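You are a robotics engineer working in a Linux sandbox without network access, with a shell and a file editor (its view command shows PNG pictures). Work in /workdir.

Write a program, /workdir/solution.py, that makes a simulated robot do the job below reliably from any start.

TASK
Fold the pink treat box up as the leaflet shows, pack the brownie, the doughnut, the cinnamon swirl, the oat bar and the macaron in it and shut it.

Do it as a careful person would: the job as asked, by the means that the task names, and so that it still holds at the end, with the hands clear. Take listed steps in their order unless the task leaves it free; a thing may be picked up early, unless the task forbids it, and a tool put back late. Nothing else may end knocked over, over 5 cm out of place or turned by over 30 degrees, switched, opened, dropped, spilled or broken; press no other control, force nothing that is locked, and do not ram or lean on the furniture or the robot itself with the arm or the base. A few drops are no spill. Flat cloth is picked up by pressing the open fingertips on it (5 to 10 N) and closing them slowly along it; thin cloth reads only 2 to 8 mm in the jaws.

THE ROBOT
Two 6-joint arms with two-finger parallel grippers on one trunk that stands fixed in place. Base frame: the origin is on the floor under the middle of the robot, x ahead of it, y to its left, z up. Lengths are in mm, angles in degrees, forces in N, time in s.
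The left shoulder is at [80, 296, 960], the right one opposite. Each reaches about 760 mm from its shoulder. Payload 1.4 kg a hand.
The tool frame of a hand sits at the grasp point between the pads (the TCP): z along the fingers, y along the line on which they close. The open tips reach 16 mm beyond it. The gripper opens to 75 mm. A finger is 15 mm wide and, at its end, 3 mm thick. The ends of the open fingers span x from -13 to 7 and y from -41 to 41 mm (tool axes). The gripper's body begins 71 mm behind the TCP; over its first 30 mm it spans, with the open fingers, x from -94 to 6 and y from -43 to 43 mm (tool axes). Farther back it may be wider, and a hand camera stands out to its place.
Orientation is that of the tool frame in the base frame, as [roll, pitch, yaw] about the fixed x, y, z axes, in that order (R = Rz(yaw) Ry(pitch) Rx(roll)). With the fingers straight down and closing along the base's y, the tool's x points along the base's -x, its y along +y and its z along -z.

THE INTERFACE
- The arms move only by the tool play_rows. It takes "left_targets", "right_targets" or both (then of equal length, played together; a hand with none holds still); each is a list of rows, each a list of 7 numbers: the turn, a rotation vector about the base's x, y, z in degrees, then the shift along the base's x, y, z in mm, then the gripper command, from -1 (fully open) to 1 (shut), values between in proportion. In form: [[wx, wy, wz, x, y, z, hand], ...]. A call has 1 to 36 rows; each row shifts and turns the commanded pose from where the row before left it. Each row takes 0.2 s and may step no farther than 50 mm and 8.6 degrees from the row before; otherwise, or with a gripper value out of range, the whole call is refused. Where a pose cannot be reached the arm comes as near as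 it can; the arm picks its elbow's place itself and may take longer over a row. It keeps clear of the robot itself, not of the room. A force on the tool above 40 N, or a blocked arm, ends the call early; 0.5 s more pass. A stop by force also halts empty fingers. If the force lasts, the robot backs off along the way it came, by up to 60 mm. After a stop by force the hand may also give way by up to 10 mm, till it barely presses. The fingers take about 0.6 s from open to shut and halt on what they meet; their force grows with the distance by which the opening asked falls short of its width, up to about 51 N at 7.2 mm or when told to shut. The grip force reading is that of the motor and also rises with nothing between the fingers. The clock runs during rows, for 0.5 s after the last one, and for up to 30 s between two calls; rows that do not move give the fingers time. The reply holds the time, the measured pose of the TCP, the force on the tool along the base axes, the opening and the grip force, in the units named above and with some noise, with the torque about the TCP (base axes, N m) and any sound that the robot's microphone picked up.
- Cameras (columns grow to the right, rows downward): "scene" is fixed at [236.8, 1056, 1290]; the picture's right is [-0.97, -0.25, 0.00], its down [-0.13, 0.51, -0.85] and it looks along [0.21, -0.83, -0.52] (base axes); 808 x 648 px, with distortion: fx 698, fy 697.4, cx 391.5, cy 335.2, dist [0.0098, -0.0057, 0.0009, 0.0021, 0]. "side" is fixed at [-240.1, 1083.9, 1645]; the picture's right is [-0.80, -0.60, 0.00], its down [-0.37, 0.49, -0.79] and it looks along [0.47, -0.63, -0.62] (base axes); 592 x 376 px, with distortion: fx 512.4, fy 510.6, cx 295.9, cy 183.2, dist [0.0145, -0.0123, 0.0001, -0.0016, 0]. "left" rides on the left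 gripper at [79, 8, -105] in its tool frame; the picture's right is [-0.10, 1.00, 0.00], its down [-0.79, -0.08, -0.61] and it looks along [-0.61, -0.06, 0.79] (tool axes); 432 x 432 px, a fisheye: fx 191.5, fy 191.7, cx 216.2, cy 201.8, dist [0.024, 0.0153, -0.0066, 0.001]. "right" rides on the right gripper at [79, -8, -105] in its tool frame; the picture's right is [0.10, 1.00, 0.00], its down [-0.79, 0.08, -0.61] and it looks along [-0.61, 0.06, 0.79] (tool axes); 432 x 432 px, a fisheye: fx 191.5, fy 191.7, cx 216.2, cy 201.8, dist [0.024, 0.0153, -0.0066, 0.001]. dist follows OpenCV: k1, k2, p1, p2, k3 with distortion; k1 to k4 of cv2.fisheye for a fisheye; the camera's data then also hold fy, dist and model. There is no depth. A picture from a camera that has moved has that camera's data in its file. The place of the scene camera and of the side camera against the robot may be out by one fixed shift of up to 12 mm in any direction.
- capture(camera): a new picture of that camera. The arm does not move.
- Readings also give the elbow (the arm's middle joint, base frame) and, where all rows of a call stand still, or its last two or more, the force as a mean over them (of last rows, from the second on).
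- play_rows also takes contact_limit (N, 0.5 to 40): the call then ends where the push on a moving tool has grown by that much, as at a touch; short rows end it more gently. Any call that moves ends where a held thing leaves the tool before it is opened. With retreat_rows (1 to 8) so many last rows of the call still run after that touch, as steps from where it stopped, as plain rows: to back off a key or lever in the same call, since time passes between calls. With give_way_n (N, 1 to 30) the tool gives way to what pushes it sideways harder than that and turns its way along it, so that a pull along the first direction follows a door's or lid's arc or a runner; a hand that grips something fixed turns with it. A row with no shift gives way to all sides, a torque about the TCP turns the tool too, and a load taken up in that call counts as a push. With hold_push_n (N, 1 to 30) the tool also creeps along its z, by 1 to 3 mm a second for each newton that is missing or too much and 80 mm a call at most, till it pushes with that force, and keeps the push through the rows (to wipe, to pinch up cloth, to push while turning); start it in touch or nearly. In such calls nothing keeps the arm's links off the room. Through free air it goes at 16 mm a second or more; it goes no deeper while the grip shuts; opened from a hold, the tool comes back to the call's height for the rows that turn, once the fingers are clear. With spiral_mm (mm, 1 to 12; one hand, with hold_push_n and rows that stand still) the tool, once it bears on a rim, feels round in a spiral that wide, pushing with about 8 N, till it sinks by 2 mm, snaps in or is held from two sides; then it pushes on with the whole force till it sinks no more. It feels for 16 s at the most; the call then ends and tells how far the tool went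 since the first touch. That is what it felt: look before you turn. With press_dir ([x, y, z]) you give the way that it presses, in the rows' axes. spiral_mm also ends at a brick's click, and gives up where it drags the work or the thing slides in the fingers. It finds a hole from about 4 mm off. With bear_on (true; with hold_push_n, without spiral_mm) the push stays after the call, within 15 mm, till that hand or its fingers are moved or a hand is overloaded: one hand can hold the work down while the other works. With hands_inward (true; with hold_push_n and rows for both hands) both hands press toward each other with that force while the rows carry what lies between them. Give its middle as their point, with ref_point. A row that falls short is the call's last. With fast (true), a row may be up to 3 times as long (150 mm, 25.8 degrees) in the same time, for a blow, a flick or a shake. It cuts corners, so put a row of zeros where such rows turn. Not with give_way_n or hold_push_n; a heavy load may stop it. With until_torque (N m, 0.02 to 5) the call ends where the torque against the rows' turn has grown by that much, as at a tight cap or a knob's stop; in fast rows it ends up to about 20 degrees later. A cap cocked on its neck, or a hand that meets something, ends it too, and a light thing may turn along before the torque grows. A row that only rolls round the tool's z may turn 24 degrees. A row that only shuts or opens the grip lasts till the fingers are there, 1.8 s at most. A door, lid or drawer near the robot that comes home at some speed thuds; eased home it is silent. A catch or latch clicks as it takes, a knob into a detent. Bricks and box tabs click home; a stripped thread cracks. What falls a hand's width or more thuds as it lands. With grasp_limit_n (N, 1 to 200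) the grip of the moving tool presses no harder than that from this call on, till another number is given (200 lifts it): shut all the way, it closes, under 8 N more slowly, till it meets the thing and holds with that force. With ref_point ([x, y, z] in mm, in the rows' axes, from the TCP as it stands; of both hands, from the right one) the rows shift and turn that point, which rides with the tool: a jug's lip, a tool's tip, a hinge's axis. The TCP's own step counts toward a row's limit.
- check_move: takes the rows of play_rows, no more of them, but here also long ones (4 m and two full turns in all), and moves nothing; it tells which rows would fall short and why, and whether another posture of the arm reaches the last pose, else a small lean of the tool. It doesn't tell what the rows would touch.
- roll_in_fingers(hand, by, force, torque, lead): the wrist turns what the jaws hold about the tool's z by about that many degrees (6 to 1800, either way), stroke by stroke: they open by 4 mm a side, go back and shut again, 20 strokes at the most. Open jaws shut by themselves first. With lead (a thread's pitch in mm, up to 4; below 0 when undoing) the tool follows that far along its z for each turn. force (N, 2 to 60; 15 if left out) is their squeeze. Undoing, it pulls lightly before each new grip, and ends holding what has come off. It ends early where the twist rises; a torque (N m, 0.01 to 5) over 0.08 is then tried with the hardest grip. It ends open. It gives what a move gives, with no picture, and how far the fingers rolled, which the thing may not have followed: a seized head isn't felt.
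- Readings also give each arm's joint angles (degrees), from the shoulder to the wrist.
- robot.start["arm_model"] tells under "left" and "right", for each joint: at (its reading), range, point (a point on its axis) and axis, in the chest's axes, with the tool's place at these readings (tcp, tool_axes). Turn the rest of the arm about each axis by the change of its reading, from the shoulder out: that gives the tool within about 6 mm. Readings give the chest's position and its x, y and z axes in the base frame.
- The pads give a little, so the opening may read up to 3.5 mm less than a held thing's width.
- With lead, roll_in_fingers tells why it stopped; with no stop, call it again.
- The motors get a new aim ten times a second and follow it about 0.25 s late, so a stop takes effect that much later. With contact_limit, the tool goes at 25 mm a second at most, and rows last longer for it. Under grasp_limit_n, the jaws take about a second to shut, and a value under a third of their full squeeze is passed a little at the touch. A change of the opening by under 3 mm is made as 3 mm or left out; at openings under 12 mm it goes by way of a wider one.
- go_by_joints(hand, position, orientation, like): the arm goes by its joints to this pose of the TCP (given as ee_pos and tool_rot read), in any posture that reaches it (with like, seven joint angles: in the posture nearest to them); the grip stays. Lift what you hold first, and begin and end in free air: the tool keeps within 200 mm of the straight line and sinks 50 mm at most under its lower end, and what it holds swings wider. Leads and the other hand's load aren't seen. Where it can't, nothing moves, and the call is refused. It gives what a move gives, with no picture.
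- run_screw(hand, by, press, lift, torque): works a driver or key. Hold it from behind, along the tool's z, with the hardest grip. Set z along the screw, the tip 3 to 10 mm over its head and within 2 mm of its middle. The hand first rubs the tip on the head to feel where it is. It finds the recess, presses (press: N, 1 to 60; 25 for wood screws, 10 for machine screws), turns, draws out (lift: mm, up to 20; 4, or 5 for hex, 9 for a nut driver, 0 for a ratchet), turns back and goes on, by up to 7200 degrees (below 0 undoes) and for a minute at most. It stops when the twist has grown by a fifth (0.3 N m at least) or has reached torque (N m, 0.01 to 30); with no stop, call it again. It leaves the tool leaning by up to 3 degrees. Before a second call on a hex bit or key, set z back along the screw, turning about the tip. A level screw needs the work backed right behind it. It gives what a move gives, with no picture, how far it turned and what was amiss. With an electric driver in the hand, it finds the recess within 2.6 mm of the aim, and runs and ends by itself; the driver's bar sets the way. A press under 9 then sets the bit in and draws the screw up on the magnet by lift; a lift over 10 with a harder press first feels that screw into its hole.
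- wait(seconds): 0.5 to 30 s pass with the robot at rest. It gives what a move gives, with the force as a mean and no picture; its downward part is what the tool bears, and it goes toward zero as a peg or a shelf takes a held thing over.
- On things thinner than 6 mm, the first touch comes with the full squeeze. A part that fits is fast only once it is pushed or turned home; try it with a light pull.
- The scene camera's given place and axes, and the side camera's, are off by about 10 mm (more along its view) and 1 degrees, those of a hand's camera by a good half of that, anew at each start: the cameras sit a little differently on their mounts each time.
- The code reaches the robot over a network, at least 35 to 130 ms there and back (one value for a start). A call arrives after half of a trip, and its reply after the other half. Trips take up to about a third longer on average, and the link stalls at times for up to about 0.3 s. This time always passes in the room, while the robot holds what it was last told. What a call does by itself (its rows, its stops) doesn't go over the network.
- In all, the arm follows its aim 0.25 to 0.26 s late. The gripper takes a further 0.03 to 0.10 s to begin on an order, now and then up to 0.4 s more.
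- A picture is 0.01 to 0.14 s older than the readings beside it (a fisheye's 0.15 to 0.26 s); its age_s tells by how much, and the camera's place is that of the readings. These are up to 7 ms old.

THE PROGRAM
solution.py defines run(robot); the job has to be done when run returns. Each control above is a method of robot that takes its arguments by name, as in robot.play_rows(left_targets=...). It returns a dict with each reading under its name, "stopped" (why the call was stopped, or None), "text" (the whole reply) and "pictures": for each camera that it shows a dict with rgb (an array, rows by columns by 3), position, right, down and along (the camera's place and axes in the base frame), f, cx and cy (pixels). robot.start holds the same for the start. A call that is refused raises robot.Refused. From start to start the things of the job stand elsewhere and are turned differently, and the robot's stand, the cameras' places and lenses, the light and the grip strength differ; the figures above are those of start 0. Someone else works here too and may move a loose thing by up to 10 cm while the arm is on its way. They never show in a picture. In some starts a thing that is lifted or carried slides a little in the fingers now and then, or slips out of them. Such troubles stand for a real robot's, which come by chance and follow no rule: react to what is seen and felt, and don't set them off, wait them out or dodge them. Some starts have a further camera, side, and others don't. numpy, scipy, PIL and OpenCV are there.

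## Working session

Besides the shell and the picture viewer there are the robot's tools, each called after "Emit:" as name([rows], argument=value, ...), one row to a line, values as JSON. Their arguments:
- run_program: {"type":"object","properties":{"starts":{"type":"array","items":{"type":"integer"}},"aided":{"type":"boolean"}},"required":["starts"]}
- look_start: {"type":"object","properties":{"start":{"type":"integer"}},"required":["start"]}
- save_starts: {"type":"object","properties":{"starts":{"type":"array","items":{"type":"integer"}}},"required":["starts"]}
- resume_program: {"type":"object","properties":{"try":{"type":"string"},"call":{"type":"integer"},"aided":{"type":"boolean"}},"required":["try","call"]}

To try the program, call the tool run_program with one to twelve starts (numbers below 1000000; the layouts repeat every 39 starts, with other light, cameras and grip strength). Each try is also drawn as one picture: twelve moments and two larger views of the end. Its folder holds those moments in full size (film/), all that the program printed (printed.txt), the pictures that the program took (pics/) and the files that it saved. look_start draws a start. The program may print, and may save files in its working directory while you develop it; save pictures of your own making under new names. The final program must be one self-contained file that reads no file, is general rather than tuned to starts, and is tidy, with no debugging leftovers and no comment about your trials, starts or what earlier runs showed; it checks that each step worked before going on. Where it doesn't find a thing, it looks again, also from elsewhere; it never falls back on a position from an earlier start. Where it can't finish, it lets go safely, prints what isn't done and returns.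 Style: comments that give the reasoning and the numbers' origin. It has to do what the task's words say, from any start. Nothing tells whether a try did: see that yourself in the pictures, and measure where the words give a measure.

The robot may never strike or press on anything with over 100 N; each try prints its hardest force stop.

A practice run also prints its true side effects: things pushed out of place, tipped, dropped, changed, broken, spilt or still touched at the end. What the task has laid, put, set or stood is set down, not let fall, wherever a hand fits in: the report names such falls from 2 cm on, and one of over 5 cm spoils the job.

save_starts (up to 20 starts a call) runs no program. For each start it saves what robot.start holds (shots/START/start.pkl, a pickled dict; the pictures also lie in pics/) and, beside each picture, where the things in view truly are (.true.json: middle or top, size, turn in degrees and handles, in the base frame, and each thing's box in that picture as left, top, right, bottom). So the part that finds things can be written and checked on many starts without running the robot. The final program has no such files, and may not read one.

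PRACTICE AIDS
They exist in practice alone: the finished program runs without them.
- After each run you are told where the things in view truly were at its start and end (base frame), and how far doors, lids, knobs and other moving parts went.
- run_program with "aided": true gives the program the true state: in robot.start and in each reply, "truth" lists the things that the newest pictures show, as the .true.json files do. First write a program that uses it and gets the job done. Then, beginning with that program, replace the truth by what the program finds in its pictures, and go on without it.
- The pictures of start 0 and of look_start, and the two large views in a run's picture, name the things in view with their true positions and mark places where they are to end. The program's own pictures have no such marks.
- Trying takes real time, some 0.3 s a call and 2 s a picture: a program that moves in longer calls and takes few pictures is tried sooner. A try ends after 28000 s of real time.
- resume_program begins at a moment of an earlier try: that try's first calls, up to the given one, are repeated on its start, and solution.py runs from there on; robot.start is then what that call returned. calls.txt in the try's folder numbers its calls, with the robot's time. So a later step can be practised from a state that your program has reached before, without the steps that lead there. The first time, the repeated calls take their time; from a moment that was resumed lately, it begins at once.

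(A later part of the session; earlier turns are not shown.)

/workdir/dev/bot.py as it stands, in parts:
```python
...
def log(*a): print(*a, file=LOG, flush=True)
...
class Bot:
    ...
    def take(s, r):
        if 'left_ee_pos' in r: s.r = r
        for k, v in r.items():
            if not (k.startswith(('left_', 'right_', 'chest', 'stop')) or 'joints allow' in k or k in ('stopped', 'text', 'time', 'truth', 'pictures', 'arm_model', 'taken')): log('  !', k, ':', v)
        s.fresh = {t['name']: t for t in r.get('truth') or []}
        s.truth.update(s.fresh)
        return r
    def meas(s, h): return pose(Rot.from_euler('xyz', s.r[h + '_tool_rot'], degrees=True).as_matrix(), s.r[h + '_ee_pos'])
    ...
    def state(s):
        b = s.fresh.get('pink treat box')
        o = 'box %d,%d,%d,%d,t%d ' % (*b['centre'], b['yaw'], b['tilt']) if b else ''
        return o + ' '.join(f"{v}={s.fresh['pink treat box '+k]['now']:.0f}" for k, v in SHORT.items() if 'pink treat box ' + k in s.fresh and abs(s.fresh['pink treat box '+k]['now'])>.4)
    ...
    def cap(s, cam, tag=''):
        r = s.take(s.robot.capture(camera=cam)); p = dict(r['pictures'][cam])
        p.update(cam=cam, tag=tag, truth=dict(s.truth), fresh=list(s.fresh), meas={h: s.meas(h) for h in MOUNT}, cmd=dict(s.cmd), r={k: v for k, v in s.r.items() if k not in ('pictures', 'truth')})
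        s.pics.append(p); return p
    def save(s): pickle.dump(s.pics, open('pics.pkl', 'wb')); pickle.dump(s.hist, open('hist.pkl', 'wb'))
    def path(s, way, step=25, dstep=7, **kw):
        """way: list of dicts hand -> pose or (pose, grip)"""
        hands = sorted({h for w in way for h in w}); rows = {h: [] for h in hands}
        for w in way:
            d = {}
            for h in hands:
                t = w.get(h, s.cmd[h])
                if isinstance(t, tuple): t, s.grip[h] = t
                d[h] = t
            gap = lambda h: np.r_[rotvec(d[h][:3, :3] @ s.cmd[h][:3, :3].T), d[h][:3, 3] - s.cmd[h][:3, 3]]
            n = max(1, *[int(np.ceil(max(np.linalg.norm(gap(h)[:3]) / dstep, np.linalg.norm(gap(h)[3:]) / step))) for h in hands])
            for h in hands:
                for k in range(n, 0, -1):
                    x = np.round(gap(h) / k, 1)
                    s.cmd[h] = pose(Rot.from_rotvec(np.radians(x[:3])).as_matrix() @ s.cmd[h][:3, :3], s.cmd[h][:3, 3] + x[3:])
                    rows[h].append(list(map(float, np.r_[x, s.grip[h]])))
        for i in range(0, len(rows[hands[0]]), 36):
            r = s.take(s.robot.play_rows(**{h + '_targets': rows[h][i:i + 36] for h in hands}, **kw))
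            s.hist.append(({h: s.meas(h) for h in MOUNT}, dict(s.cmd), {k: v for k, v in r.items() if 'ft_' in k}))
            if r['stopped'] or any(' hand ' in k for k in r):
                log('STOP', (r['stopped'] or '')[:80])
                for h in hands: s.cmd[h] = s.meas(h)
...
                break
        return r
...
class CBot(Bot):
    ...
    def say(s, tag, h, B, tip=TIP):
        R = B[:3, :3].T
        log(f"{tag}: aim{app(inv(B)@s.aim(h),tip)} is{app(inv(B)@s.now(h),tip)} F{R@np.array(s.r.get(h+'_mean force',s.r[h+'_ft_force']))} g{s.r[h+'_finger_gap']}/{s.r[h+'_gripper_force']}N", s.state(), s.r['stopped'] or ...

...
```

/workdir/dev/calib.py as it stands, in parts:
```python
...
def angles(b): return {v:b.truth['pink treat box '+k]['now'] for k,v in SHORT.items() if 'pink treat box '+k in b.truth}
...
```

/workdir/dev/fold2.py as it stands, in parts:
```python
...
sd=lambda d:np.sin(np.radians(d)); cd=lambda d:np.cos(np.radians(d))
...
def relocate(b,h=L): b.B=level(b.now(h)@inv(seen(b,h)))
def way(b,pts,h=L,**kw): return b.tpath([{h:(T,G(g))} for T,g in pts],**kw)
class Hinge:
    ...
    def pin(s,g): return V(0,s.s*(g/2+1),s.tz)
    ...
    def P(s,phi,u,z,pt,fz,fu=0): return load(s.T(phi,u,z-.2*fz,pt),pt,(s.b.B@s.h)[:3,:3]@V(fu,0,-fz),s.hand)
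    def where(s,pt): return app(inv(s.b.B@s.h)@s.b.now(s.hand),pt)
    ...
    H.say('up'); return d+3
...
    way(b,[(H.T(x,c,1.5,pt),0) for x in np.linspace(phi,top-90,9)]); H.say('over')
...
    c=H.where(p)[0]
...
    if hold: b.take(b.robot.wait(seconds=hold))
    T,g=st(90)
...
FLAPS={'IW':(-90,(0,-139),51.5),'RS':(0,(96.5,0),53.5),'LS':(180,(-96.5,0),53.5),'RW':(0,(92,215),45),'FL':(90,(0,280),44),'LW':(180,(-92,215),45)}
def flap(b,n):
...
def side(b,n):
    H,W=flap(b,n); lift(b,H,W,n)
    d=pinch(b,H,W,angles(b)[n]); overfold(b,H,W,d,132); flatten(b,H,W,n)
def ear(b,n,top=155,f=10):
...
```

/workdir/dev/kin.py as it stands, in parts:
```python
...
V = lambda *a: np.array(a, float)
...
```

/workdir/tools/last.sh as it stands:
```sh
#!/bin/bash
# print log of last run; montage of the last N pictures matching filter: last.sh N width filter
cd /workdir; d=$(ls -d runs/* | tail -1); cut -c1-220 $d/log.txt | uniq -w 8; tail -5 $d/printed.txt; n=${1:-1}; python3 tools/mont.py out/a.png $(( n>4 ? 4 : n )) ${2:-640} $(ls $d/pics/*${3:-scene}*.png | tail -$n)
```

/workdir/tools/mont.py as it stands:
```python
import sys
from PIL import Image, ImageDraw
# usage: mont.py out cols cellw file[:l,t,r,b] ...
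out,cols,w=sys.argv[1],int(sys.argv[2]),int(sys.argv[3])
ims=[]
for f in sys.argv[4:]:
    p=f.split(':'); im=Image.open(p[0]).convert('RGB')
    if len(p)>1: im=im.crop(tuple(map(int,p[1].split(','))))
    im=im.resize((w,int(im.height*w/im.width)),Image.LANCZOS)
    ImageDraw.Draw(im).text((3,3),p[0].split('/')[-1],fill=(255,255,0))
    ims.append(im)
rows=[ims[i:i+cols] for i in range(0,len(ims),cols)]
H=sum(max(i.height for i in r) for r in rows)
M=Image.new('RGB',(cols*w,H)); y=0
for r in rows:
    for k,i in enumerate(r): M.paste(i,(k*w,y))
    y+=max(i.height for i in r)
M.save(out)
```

```bash
cd /workdir; tools/last.sh 4 450 | grep -v 'bite\|let go'; grep capture $(ls -d runs/* | tail -1)/calls.txt | tail -8
```

```text
== IW
11 top: pin[-5.3 -0.2  1.7] out[40.3 29.6] F[ 1.3 20.8] g52.4/15.3 box 395,227,741,-2,t0 WT=10 IW=26
24 top: pin[-1.4  0.8  5.1] out[30.6 38.3] F[ 4. 13.] g45.1/12.5 box 395,228,742,-2,t0 WT=7 IW=50
== RS
39 top: pin[-6.2 -1.1  0.3] out[30.7 22.6] F[-2.6 18.4] g42.1/0.0 box 394,229,741,-2,t0 IW=20 RS=8
54 top: pin[-4.   0.2  6.8] out[25.7 38.1] F[-3.9 13.3] g42.1/22.3 box 386,230,741,-3,t0 IW=20 RS=55
64 nip: pin[10.5 -1.6 12.3] out[39.8 12.6] F[ 1.7 11.2] g28.3/20.5 box 383,230,741,-3,t0 IW=20 RS=35
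69 up: pin[-4.  -1.2 34.8] out[-0.1 34.8] F[0.1 3. ] g2.9/15.2 box 383,230,741,-3,t0 IW=20 RS=88
71 over: pin[-24.9  -1.6  24.4] out[-22.4  26.9] F[-0.3  3.6] g2.5/20.4 box 387,229,742,-2,t0 IW=20 RS=134
74 down: pin[-64.    0.2   5.7] out[-23.3  13.4] F[-1.7  0.3] g40.4/0.2 box 340,234,742,-4,t0 IW=20 RS=75
76 flat: pin[-75.6   2.8   2.6] out[-29.3   2.2] F[-1.9  4. ] g45.3/0.0 box 338,234,741,-4,t0 IW=20 RS=69
80 free: pin[-37.    0.6  33.8] out[ 9.3 34. ] F[-2.8  0.5] g45.3/0.1 box 336,234,742,-4,t0 IW=20 RS=63
== LS
margins [1.4 3.1]
  ! left hand out of reach, approached as far as the arm can : row 8 (row 8: the arm would meet the robot's body; short by 6.0 mm and 0.0 degrees)
STOP 
STOP stopped in row 5 (left hand): the force on the tool passed its limit at 47 N (th
92 top: pin[ 9.9 -2.8  2. ] out[43.6 21.9] F[-2.8 19.2] g38.1/0.1 box 336,234,741,-4,t0 IW=20 LBE=1 RS=63
  ! left hand out of reach, approached as far as the arm can : row 1 (row 1: the arm would meet the robot's body; short by 4.0 mm and 0.0 degrees)
STOP 
STOP stopped in row 1 (left hand): the arm was blocked (arm near the robot's body); t
  ! left hand out of reach, approached as far as the arm can : row 1 (row 1: the arm would meet the robot's body; short by 12.0 mm and 1.0 degrees)
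STOP stopped in row 1 (left hand): the arm was blocked (arm near the robot's body); t
STOP stopped in row 4 (left hand): the force on the tool passed its limit at 50 N (th
99 top: pin[ 0.2 -6.6  2.8] out[47.   2.9] F[-1.1  3.3] g45.8/0.0 box 336,234,742,-4,t0 IW=20 LBE=1 RS=63
  ! left hand out of reach, approached as far as the arm can : row 8 (row 8: the arm would meet the robot's body; short by 8.0 mm and 0.0 degrees)
STOP 
  ! left hand out of reach, approached as far as the arm can : row 2 (row 2: the arm would meet the robot's body; short by 6.0 mm and 1.0 degrees)
STOP 
STOP stopped in row 8 (left hand): the force on the tool passed its limit at 53 N (th
  ! left hand out of reach, approached as far as the arm can : row 2 (row 2: the arm would meet the robot's body; short by 6.0 mm and 1.0 degrees)
STOP 
STOP stopped in row 2 (left hand): the force on the tool passed its limit at 58 N (th
111 top: pin[10.5 -2.9  2.2] out[49.7  2.7] F[ 2.1 17.9] g38.2/0.0 box 330,230,741,-4,t0 IW=20 LFE=0 LBE=1 RS=63
STOP stopped in row 7 (left hand): the arm was blocked (arm near the robot's body); t
  ! left hand out of reach, approached as far as the arm can : row 1 (row 1: the arm would meet the robot's body; short by 7.0 mm and 3.0 degrees)
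STOP 
117 nip: pin[-17.6  -0.8  12.8] out[50.7 22.4] F[-0.9 -0.5] g68.0/0.0 box 329,230,742,-4,t0 IW=20 LFE=0 LBE=1 RS=63
  ! left hand out of reach, approached as far as the arm can : row 1 (row 1: the arm would meet the robot's body; short by 7.0 mm and 1.0 degrees)
STOP 
  ! left hand out of reach, approached as far as the arm can : row 2 (row 2: the arm would meet the robot's body; short by 5.0 mm and 1.0 degrees)
STOP 
122 up: pin[-2.4 -0.6 54.8] out[-1.4 54.8] F[1.5 0.4] g0.0/0.0 box 329,230,742,-4,t0 IW=20 LFE=0 LBE=1 RS=63
124 over: pin[-43.5  -0.1  37.8] out[-42.8  38.5] F[2.3 0.2] g0.0/0.0 box 329,230,742,-4,t0 IW=20 LFE=0 LBE=1 RS=63
127 down: pin[-83.1   0.1   5. ] out[-42.8  12.2] F[-1.1 -1.2] g40.0/0.1 box 329,230,742,-4,t0 IW=20 LFE=0 LBE=1 RS=63
128 flat: pin[-89.   -3.6   3.6] out[-43.    3.4] F[-0.1  1.3] g45.0/0.0 box 329,230,742,-4,t0 IW=20 LFE=0 LBE=1 RS=63
133 free: pin[-31.1  -0.6  54.1] out[14.9 54. ] F[-1.6 -0.3] g45.0/0.0 box 329,230,742,-4,t0 IW=20 LFE=0 LBE=1 RS=63
== LFE [ 21.5 -55.9]
  ! left hand out of reach, approached as far as the arm can : row 26 (row 26: the arm would meet the robot's body; short by 3.0 mm and 5.0 degrees)
STOP 
  ! left hand out of reach, approached as far as the arm can : row 1 (row 1: the arm would meet the robot's body; short by 6.0 mm and 5.0 degrees)
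STOP 
  ! left hand out of reach, approached as far as the arm can : row 1 (row 1: the arm would meet the robot's body; short by 10.0 mm and 7.0 degrees)
STOP 
box 329,230,742,-4,t0 IW=20 LFE=0 LBE=1 RS=63
== RFE [-56.3   8.5]
box 513,231,742,-99,t0 WT=1 IW=20 LFE=1 RFE=3 RS=66
== RBE [ 24.  -54.3]
UNREACH left [-22.1  83.2  13.8  84.4   5.8 166.8] -48.76828287074983
  ! left hand out of reach, approached as far as the arm can : row 6 (row 6: joint 6 at its end (1 is at the shoulder); short by 18.0 mm and 7.0 degrees)
STOP 
UNREACH left [-20.9  83.9  13.8  85.    5.3 168.1] -50.11060088665974
  ! left hand out of reach, approached as far as the arm can : row 1 (row 1: joint 6 at its end (1 is at the shoulder); short by 19.0 mm and 7.0 degrees)
STOP 
UNREACH left [-20.9  82.9  13.8  84.6   5.9  12.9] -2.669199361706603
box 513,231,742,-99,t0 RFE=3 LBE=1 RS=66
== LBE [-49.4 -47.7]
UNREACH left [ 5.8 80.4 13.8 87.3 -5.8 15.5] -0.2025909074957326
  ! left hand out of reach, approached as far as the arm can : row 16 (row 16: joint 6 at its end (1 is at the shoulder); short by 6.0 mm and 8.0 degrees)
STOP 
UNREACH left [  2.   53.8  70.4  56.9  -5.9 165.8] -47.7994961578984
  ! left hand out of reach, approached as far as the arm can : row 1 (row 1: joint 6 at its end (1 is at the shoulder); short by 5.0 mm and 7.0 degrees)
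STOP 
box 513,231,742,-99,t0 LFE=1 LBE=1 RS=66
UNREACH left [-13.3  69.6  39.2  89.8  -1.4  85.8] -1.8345259372965756
  ! left hand out of reach, approached as far as the arm can : row 12 (row 12: joint 4 at its end (1 is at the shoulder); short by 6.0 mm and 4.0 degrees)
STOP 
UNREACH left [-13.2  87.9  13.8 103.2  -1.9  85.8] -19.054753072564665
  ! left hand out of reach, approached as far as the arm can : row 2 (row 2: joint 4 at its end (1 is at the shoulder); short by 10.0 mm and 2.0 degrees)
STOP 
193.7 pin: l p[492.5 238.6 790.1] e[0. 0. 0.] r[0. 0. 0.] F[-2.4  1.   0.6] g0.0 | box 513,231,742,-99,t0 WT=1 IW=20 LFE=1 RFE=3 RS=66 
margins [ -83.6 -120.9]
UNREACH right [ 59.2  67.9  31.7  65.9   0.7 124.8] -6.817520443170864
  ! right hand out of reach, approached as far as the arm can : row 20 (row 20: the arm would meet the other arm; short by 10.0 mm and 1.0 degrees)
STOP 
UNREACH right [ 75.2  88.6  13.8  73.7 -34.8 173. ] -55.043154253147634
  ! right hand out of reach, approached as far as the arm can : row 1 (row 1: the arm would meet the other arm; short by 10.0 mm and 3.0 degrees)
STOP 
199 under: pin[ 22.4  85.4 120.7] out[ 23.2 120.5] F[ 2.6 -0.2] g0.0/37.6 box 513,231,742,-99,t0 WT=1 IW=20 LFE=1 RFE=3 RS=66
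UNREACH right [ 69.3  85.3  13.8  73.  -34.2 166. ] -47.985729441922075
  ! right hand out of reach, approached as far as the arm can : row 1 (row 1: the arm would meet the other arm; short by 18.0 mm and 7.0 degrees)
STOP 
200 arc 51: pin[ 22.3  85.4 120.7] out[ 23.1 120.5] F[ 1.3 -0.2] g0.0/38.0 box 513,231,742,-99,t0 WT=1 IW=20 LFE=1 RFE=3 RS=66
UNREACH right [ 66.9  82.7  13.8  74.  -33.8 163.1] -45.116726717507305
  ! right hand out of reach, approached as far as the arm can : row 1 (row 1: the arm would meet the other arm; short by 14.0 mm and 7.0 degrees)
STOP 
201 arc 78: pin[ 22.3  85.4 120.7] out[ 23.1 120.5] F[2.5 0. ] g0.0/37.6 box 513,231,742,-99,t0 WT=1 IW=20 LFE=1 RFE=3 RS=66
UNREACH right [ 63.7  81.7  13.8  72.9 -33.2 159.3] -41.32718951074787
  ! right hand out of reach, approached as far as the arm can : row 1 (row 1: the arm would meet the other arm; short by 11.0 mm and 7.0 degrees)
STOP 
202 arc 106: pin[ 22.3  85.3 120.7] out[ 23.1 120.5] F[ 1.8 -0.1] g0.0/38.2 box 513,231,742,-99,t0 WT=1 IW=20 LFE=1 RFE=3 RS=66
    way(b,[(H.T(phi,-3+32*cd(a),55+32*sd(a),H.pin(g),cant(b,H,phi)),g)],R,step=6,dstep=4); H.say(f'roll {a}')
                                                     ~~~~^^^^^^^^^
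  File "/workdir/dev/fold2.py", line 128, in cant
    return next(c for c in (0,5,-5,10,-10,15,-15,20,-20,25,-25,30,-30,35,-35) if ik(H.hand,H.T(phi,-10,60,TIP,c))[1]>5)
StopIteration
76 139.0 s capture
81 150.6 s capture
86 165.6 s capture
91 182.3 s capture
95 189.5 s capture
97 192.6 s capture
100 198.4 s capture
105 201.8 s capture
```

```bash
cd /workdir
python3 - <<'E'
s=open('dev/bot.py').read()
s=s.replace("                for h in hands: s.cmd[h] = s.meas(h)\n","                for h in hands: s.cmd[h] = s.meas(h)\n                if getattr(s,'strict',0): log(s.state()); s.cap('scene'); s.save(); raise SystemExit\n")
open('dev/bot.py','w').write(s)
s=open('dev/fold2.py').read()
i=s.index('def overfold('); j=s.index('FLAPS=')
s=s[:i]+'''def overfold(b,H,W,d,top,phi=0):
    pt=V(0,0,H.tz+W-d); c=H.where(pt)[0]; e=.6*(top-12)-85
    way(b,[(H.T(x,c,1.5,pt),0) for x in np.linspace(phi,top-90,9)]); H.say('over')
    way(b,[(H.T(x,c,2,pt),0) for x in np.linspace(top-90,0,7)]+[(H.T(0,c,2,pt),74)]*2,dstep=8.4,grasp_limit_n=200); H.say('free')
def flatten(b,H,W,n,top=160,hold=4,f=14,r=26):
    relocate(b); th=angles(b)[n]; c=W*cd(th)+9-74; p=H.pin(74)
    way(b,[(H.T(5,c,30,p),74),(H.T(5,c,8,p),74)]+[(H.P(5,c,3,p,f*k),74) for k in (0,.4,.7,1)],step=15); H.say('pin')
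    c=H.where(p)[0]
    def st(a,k=1):
        u,z=r*cd(a)-c,r*sd(a)-1.5; g=74+k*(np.hypot(u,z)-75); return H.P(5+k*(np.degrees(np.arctan2(z,u))-5),c,3,H.pin(g),f),g
    way(b,[st(90,k) for k in np.linspace(0,1,8)[1:]]+[st(a) for a in np.linspace(90,top,9)[1:]]); H.say('flat')
    if hold: b.take(b.robot.wait(seconds=hold))
    T,g=st(90)
    way(b,[st(a) for a in np.linspace(top,90,6)[1:]]+[(H.P(20,c,3,H.pin(66),f/2),66),(H.P(15,c,3,H.pin(70),3),70),(H.T(10,c,8,H.pin(70)),70),(H.T(3,c+15,30,H.pin(70)),70)]); H.say('rest')
'''+s[j:]
s=s.replace("overfold(b,H,W,d,135,2)","overfold(b,H,W,d,132); flatten(b,H,W,n)")
open('dev/fold2.py','w').write(s)
E
```

```text
(no output)
```

Emit:
run_program(starts=[1], aided=true)

```text
start 1: the program ran to its end; ended at 246 s after 115 calls; force stops 0; side effects: none; picture: runs/037_start1/film.png
truly, at the start (base frame, mm): pink treat box middle [395.0, 230.0, 741.0], turned -2.0 degrees; brownie middle [275.0, -77.0, 766.0], turned -86.0 degrees; pink treat box inside top [395.0, 232.0, 743.0], turned -2.0 degrees; doughnut middle [359.0, -76.0, 763.0], turned -90.0 degrees; cinnamon swirl middle [445.0, -76.0, 763.0], turned -50.0 degrees; oat bar middle [299.0, -180.0, 763.0], turned -3.0 degrees; macaron middle [419.0, -179.0, 764.0], turned -90.0 degrees; pink treat box front wall middle [391.0, 124.0, 741.0], turned to -0.0 degrees (shut 90.0, open 0.0); pink treat box wall top middle [390.0, 95.0, 741.0], turned to -0.0 degrees (shut 90.0, open 0.0); pink treat box left front ear middle [268.0, 130.0, 741.0], turned to -0.0 degrees (shut 90.0, open 0.0); pink treat box left side middle [272.0, 235.0, 741.0], turned to 0.0 degrees (shut 90.0, open 0.0); pink treat box inner wall middle [389.0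, 65.0, 741.0], turned to -0.0 degrees (shut 90.0, open 0.0); pink treat box right front ear middle [514.0, 120.0, 741.0], turned to -0.0 degrees (shut 90.0, open 0.0); pink treat box right side middle [518.0, 225.0, 741.0], turned to 0.0 degrees (shut 90.0, open 0.0); pink treat box back wall middle [400.0, 336.0, 741.0], turned to -0.0 degrees (shut 90.0, open 0.0); pink treat box left back ear middle [277.0, 340.0, 741.0], turned to 0.0 degrees (shut 90.0, open 0.0)
truly, at the end (base frame, mm): pink treat box middle [384.0, 230.0, 742.0], turned -2.0 degrees; brownie middle [275.0, -77.0, 766.0], turned -86.0 degrees; pink treat box inside top [384.0, 231.0, 743.0], turned -2.0 degrees; doughnut middle [359.0, -76.0, 763.0], turned -90.0 degrees; cinnamon swirl middle [445.0, -76.0, 763.0], turned -50.0 degrees; oat bar middle [299.0, -180.0, 763.0], turned -3.0 degrees; macaron middle [419.0, -179.0, 764.0], turned -90.0 degrees; pink treat box inner wall middle [381.0, 147.0, 811.0], turned to 73.7 degrees (shut 90.0, open 0.0); pink treat box wall top middle [380.0, 127.0, 793.0], turned to 6.2 degrees (shut 90.0, open 0.0); pink treat box front wall middle [381.0, 139.0, 766.0], turned to 64.6 degrees (shut 90.0, open 0.0); pink treat box left front ear middle [294.0, 160.0, 780.0], turned to 95.0 degrees (shut 90.0, open 0.0); pink treat box back wall middle [388.0, 335.0, 742.0], turned to -0.1 degrees (shut 90.0, open 0.0); pink treat box right front ear middle [469.0, 154.0, 780.0], turned to 94.9 degrees (shut 90.0, open 0.0); pink treat box right side middle [496.0, 226.0, 763.0], turned to 55.3 degrees (shut 90.0, open 0.0); pink treat box right back ear middle [475.0, 308.0, 780.0], turned to 78.6 degrees (shut 90.0, open 0.0); pink treat box left side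 middle [273.0, 234.0, 763.0], turned to 55.4 degrees (shut 90.0, open 0.0)
truly, parts that move: pink treat box front wall turns from 90 (shut) to 0 (open) degrees: -0 at the start, -0.1 to 113.3 on the way, 64.6 at the end; pink treat box wall top turns from 90 (shut) to 0 (open) degrees: -0 at the start, -0.2 to 21.8 on the way, 6.2 at the end; pink treat box left front ear turns from 90 (shut) to 0 (open) degrees: -0 at the start, -1.3 to 170 on the way, 95 at the end; pink treat box left side turns from 90 (shut) to 0 (open) degrees: 0 at the start, 0 to 130.8 on the way, 55.4 at the end; pink treat box inner wall turns from 90 (shut) to 0 (open) degrees: -0 at the start, -0.1 to 154.4 on the way, 73.7 at the end; pink treat box right front ear turns from 90 (shut) to 0 (open) degrees: -0 at the start, -6.5 to 153.7 on the way, 94.9 at the end; pink treat box right side turns from 90 (shut) to 0 (open) degrees: 0 at the start, 0 to 131.5 on the way, 55.3 at the end; pink treat box back wall turns from 90 (shut) to 0 (open) degrees: -0 at the start, -0.2 to 2.7 on the way, -0.1 at the end
```

```bash
cd /workdir; tools/last.sh 4 450 | grep -v 'bite\|let go\|top:\|nip' | head -60; grep capture $(ls -d runs/* | tail -1)/calls.txt | tail -8
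```

```text
== IW
== RS
70 up: pin[-4.3 -1.2 34.2] out[-0.8 34.2] F[2.9 4.8] g2.5/21.9 box 385,229,741,-2,t0 IW=20 RS=88
72 over: pin[-22.6  -1.6  24.8] out[-20.   27.1] F[-0.3  2.5] g2.5/22.2 box 388,228,742,-2,t0 IW=20 RS=132
75 free: pin[-39.9  -1.3  33. ] out[35.3 33.6] F[-2.2 -0.3] g74.2/0.0 box 389,226,742,-2,t0 IW=20 RS=67
77 pin: pin[-45.3   0.1   1.4] out[29.6  7.6] F[ 1.1 16.7] g74.1/0.1 box 389,226,741,-2,t0 IW=20 RS=67
81 flat: pin[-34.7   2.3   1.9] out[-14.1  10.5] F[1.2 6.3] g21.3/0.1 box 380,227,741,-2,t0 IW=20 RS=110
89 rest: pin[-29.1   1.2  30. ] out[41.3 34.3] F[-2.3  0.3] g69.6/0.1 box 375,227,742,-1,t0 IW=20 RS=69
== LS
margins [0.5 2.6]
128 up: pin[-4.2  0.5 33.1] out[-0.7 33.1] F[-1.1  5.9] g2.5/20.7 box 371,226,741,-1,t0 IW=20 LS=88 RS=68
131 over: pin[-24.    0.6  25.3] out[-21.4  27.7] F[2.4 3. ] g2.5/23.2 box 371,226,741,-1,t0 IW=20 LS=131 RS=68
134 free: pin[-39.4   0.9  32.5] out[35.2 32.7] F[-2.2 -0.7] g73.6/0.1 box 369,227,742,-1,t0 IW=20 LS=66 RS=68
136 pin: pin[-40.6  -1.1   1.3] out[33.3  8.6] F[ 0.5 23. ] g73.3/0.1 box 369,227,741,-1,t0 IW=20 LS=66 RS=68
140 flat: pin[-25.4  -3.3   3.3] out[-9.6 11.5] F[0.9 5.1] g16.9/0.3 box 375,227,741,-1,t0 IW=20 LS=117 RS=68
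147 rest: pin[-25.3   1.4  29.5] out[45.8 33.5] F[-1.6 -0.9] g70.2/0.1 box 381,227,742,-1,t0 IW=20 LS=69 RS=68
== LFE [ 31.3 -58.8]
box 376,229,742,2,t0 FW=1 IW=20 LFE=78 LS=69 RS=68
== RFE [-57.1   8.2]
box 382,235,742,-1,t0 FW=1 IW=20 LFE=78 RFE=77 LS=69 RS=69
== RBE [ 28.2 -57.2]
box 386,231,742,1,t0 RFE=77 RBE=79 LS=68 RS=69
== LBE [-60.7  28.9]
box 386,228,742,-1,t0 LFE=78 LBE=79 RBE=79 LS=69 RS=69
218.2 pin: l p[386.7 244.2 755.8] e[ -1.2 -10.5  13.5] r[-4.   1.2  1.7] F[ 1.8  3.1 20.6] g0.0 | box 387,228,741,-1,t0 LFE=78 RFE=77 LBE=79 RBE=79 LS=69 RS=69 
margins [  3.  -16.5]
228 under: pin[81.3 -2.2 26.1] out[82.2 25.5] F[6.1 2.3] g0.0/38.8 box 386,228,741,-1,t0 WT=10 IW=46 RFE=77 LBE=79 RBE=79 LS=69 RS=69
229 arc 51: pin[59.6 -2.7 50. ] out[60.5 49.5] F[6.2 0.5] g0.0/39.3 box 386,228,741,-1,t0 FW=23 WT=11 IW=45 LFE=78 LBE=79 RBE=79 LS=69 RS=69
230 arc 78: pin[21.6 -1.6 71.8] out[22.5 71.2] F[4.4 2.9] g0.0/39.4 box 386,228,741,-1,t0 FW=64 WT=7 IW=33 LFE=78 RFE=78 LBE=79 RBE=79 RS=68
232 arc 106: pin[-16.5  -1.2  72.5] out[-15.7  72. ] F[4.9 1.7] g0.0/38.9 box 386,228,741,-1,t0 FW=96 WT=6 IW=31 LFE=104 RFE=104 LBE=79 RBE=79 RS=67
233 roll 150: pin[-25.3  -1.2  71. ] out[-15.9  65.7] F[7.1 2.7] g9.8/0.0 box 386,228,741,-1,t0 FW=99 WT=9 IW=36 LFE=117 RFE=116 LBE=79 RBE=79 RS=66
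234 roll 170: pin[-36.2  -1.1  68. ] out[-8.6 54.3] F[5.  5.8] g29.8/0.1 box 386,228,741,-1,t0 FW=102 WT=12 IW=44 LFE=125 RFE=124 LBE=79 RBE=79 RS=64
236 roll 190: pin[-45.4   0.8  59.9] out[-1.6 45.5] F[-3.1  7.2] g45.1/1.3 box 386,228,741,-1,t0 FW=107 WT=15 IW=55 LFE=143 RFE=143 LBE=79 RBE=79 RS=63
237 roll 210: pin[-46.6   2.4  54.4] out[-1.3 47. ] F[-0.4 13.4] g44.9/0.0 box 386,228,741,-1,t0 FW=110 WT=19 IW=57 LFE=154 RFE=154 LBE=79 RBE=79 RS=62
239 shut 38: pin[-43.7   2.4  42.5] out[-4.6 39. ] F[0.9 7.3] g38.2/1.5 box 386,228,741,-1,t0 FW=112 WT=22 IW=82 LFE=163 LBE=79 RBE=79 LS=59 RS=59
STOP stopped in row 3 (right hand): the held thing left the tool; the commanded pose 
240 shut 28: pin[-37.4   2.9  37.7] out[-10.1  35.5] F[1.8 3.6] g26.4/3.0 box 386,228,741,-1,t0 FW=113 WT=19 IW=110 LFE=170 LBE=79 RBE=79 LS=56 RS=56
STOP stopped in row 3 (right hand): the held thing left the tool; the commanded pose 
242 shut 18: pin[-19.5   3.2  30.3] out[-0.7 29.8] F[0.6 1.1] g17.8/1.9 box 387,232,741,-1,t0 FW=89 WT=14 IW=145 LFE=150 RFE=150 LBE=78 LS=55 RS=55
243 shut 8: pin[-9.8  3.9 20.6] out[-0.6 20.6] F[0.3 4.8] g8.2/2.7 box 387,232,741,-1,t0 FW=90 WT=22 IW=154 LFE=121 RFE=121 LBE=78 LS=55 RS=55
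245 off: pin[-26.5  -3.3  74.4] out[23.6 65.8] F[-2.7 -0.7] g49.9/0.7 box 384,227,745,-2,t3 FW=67 WT=6 IW=74 LFE=96 RFE=96 LBE=78 LS=55 RS=55 BW=3
89 202.8 s capture
93 213.4 s capture
95 216.0 s capture
98 224.6 s capture
103 232.0 s capture
108 237.4 s capture
113 243.2 s capture
115 245.5 s capture
```

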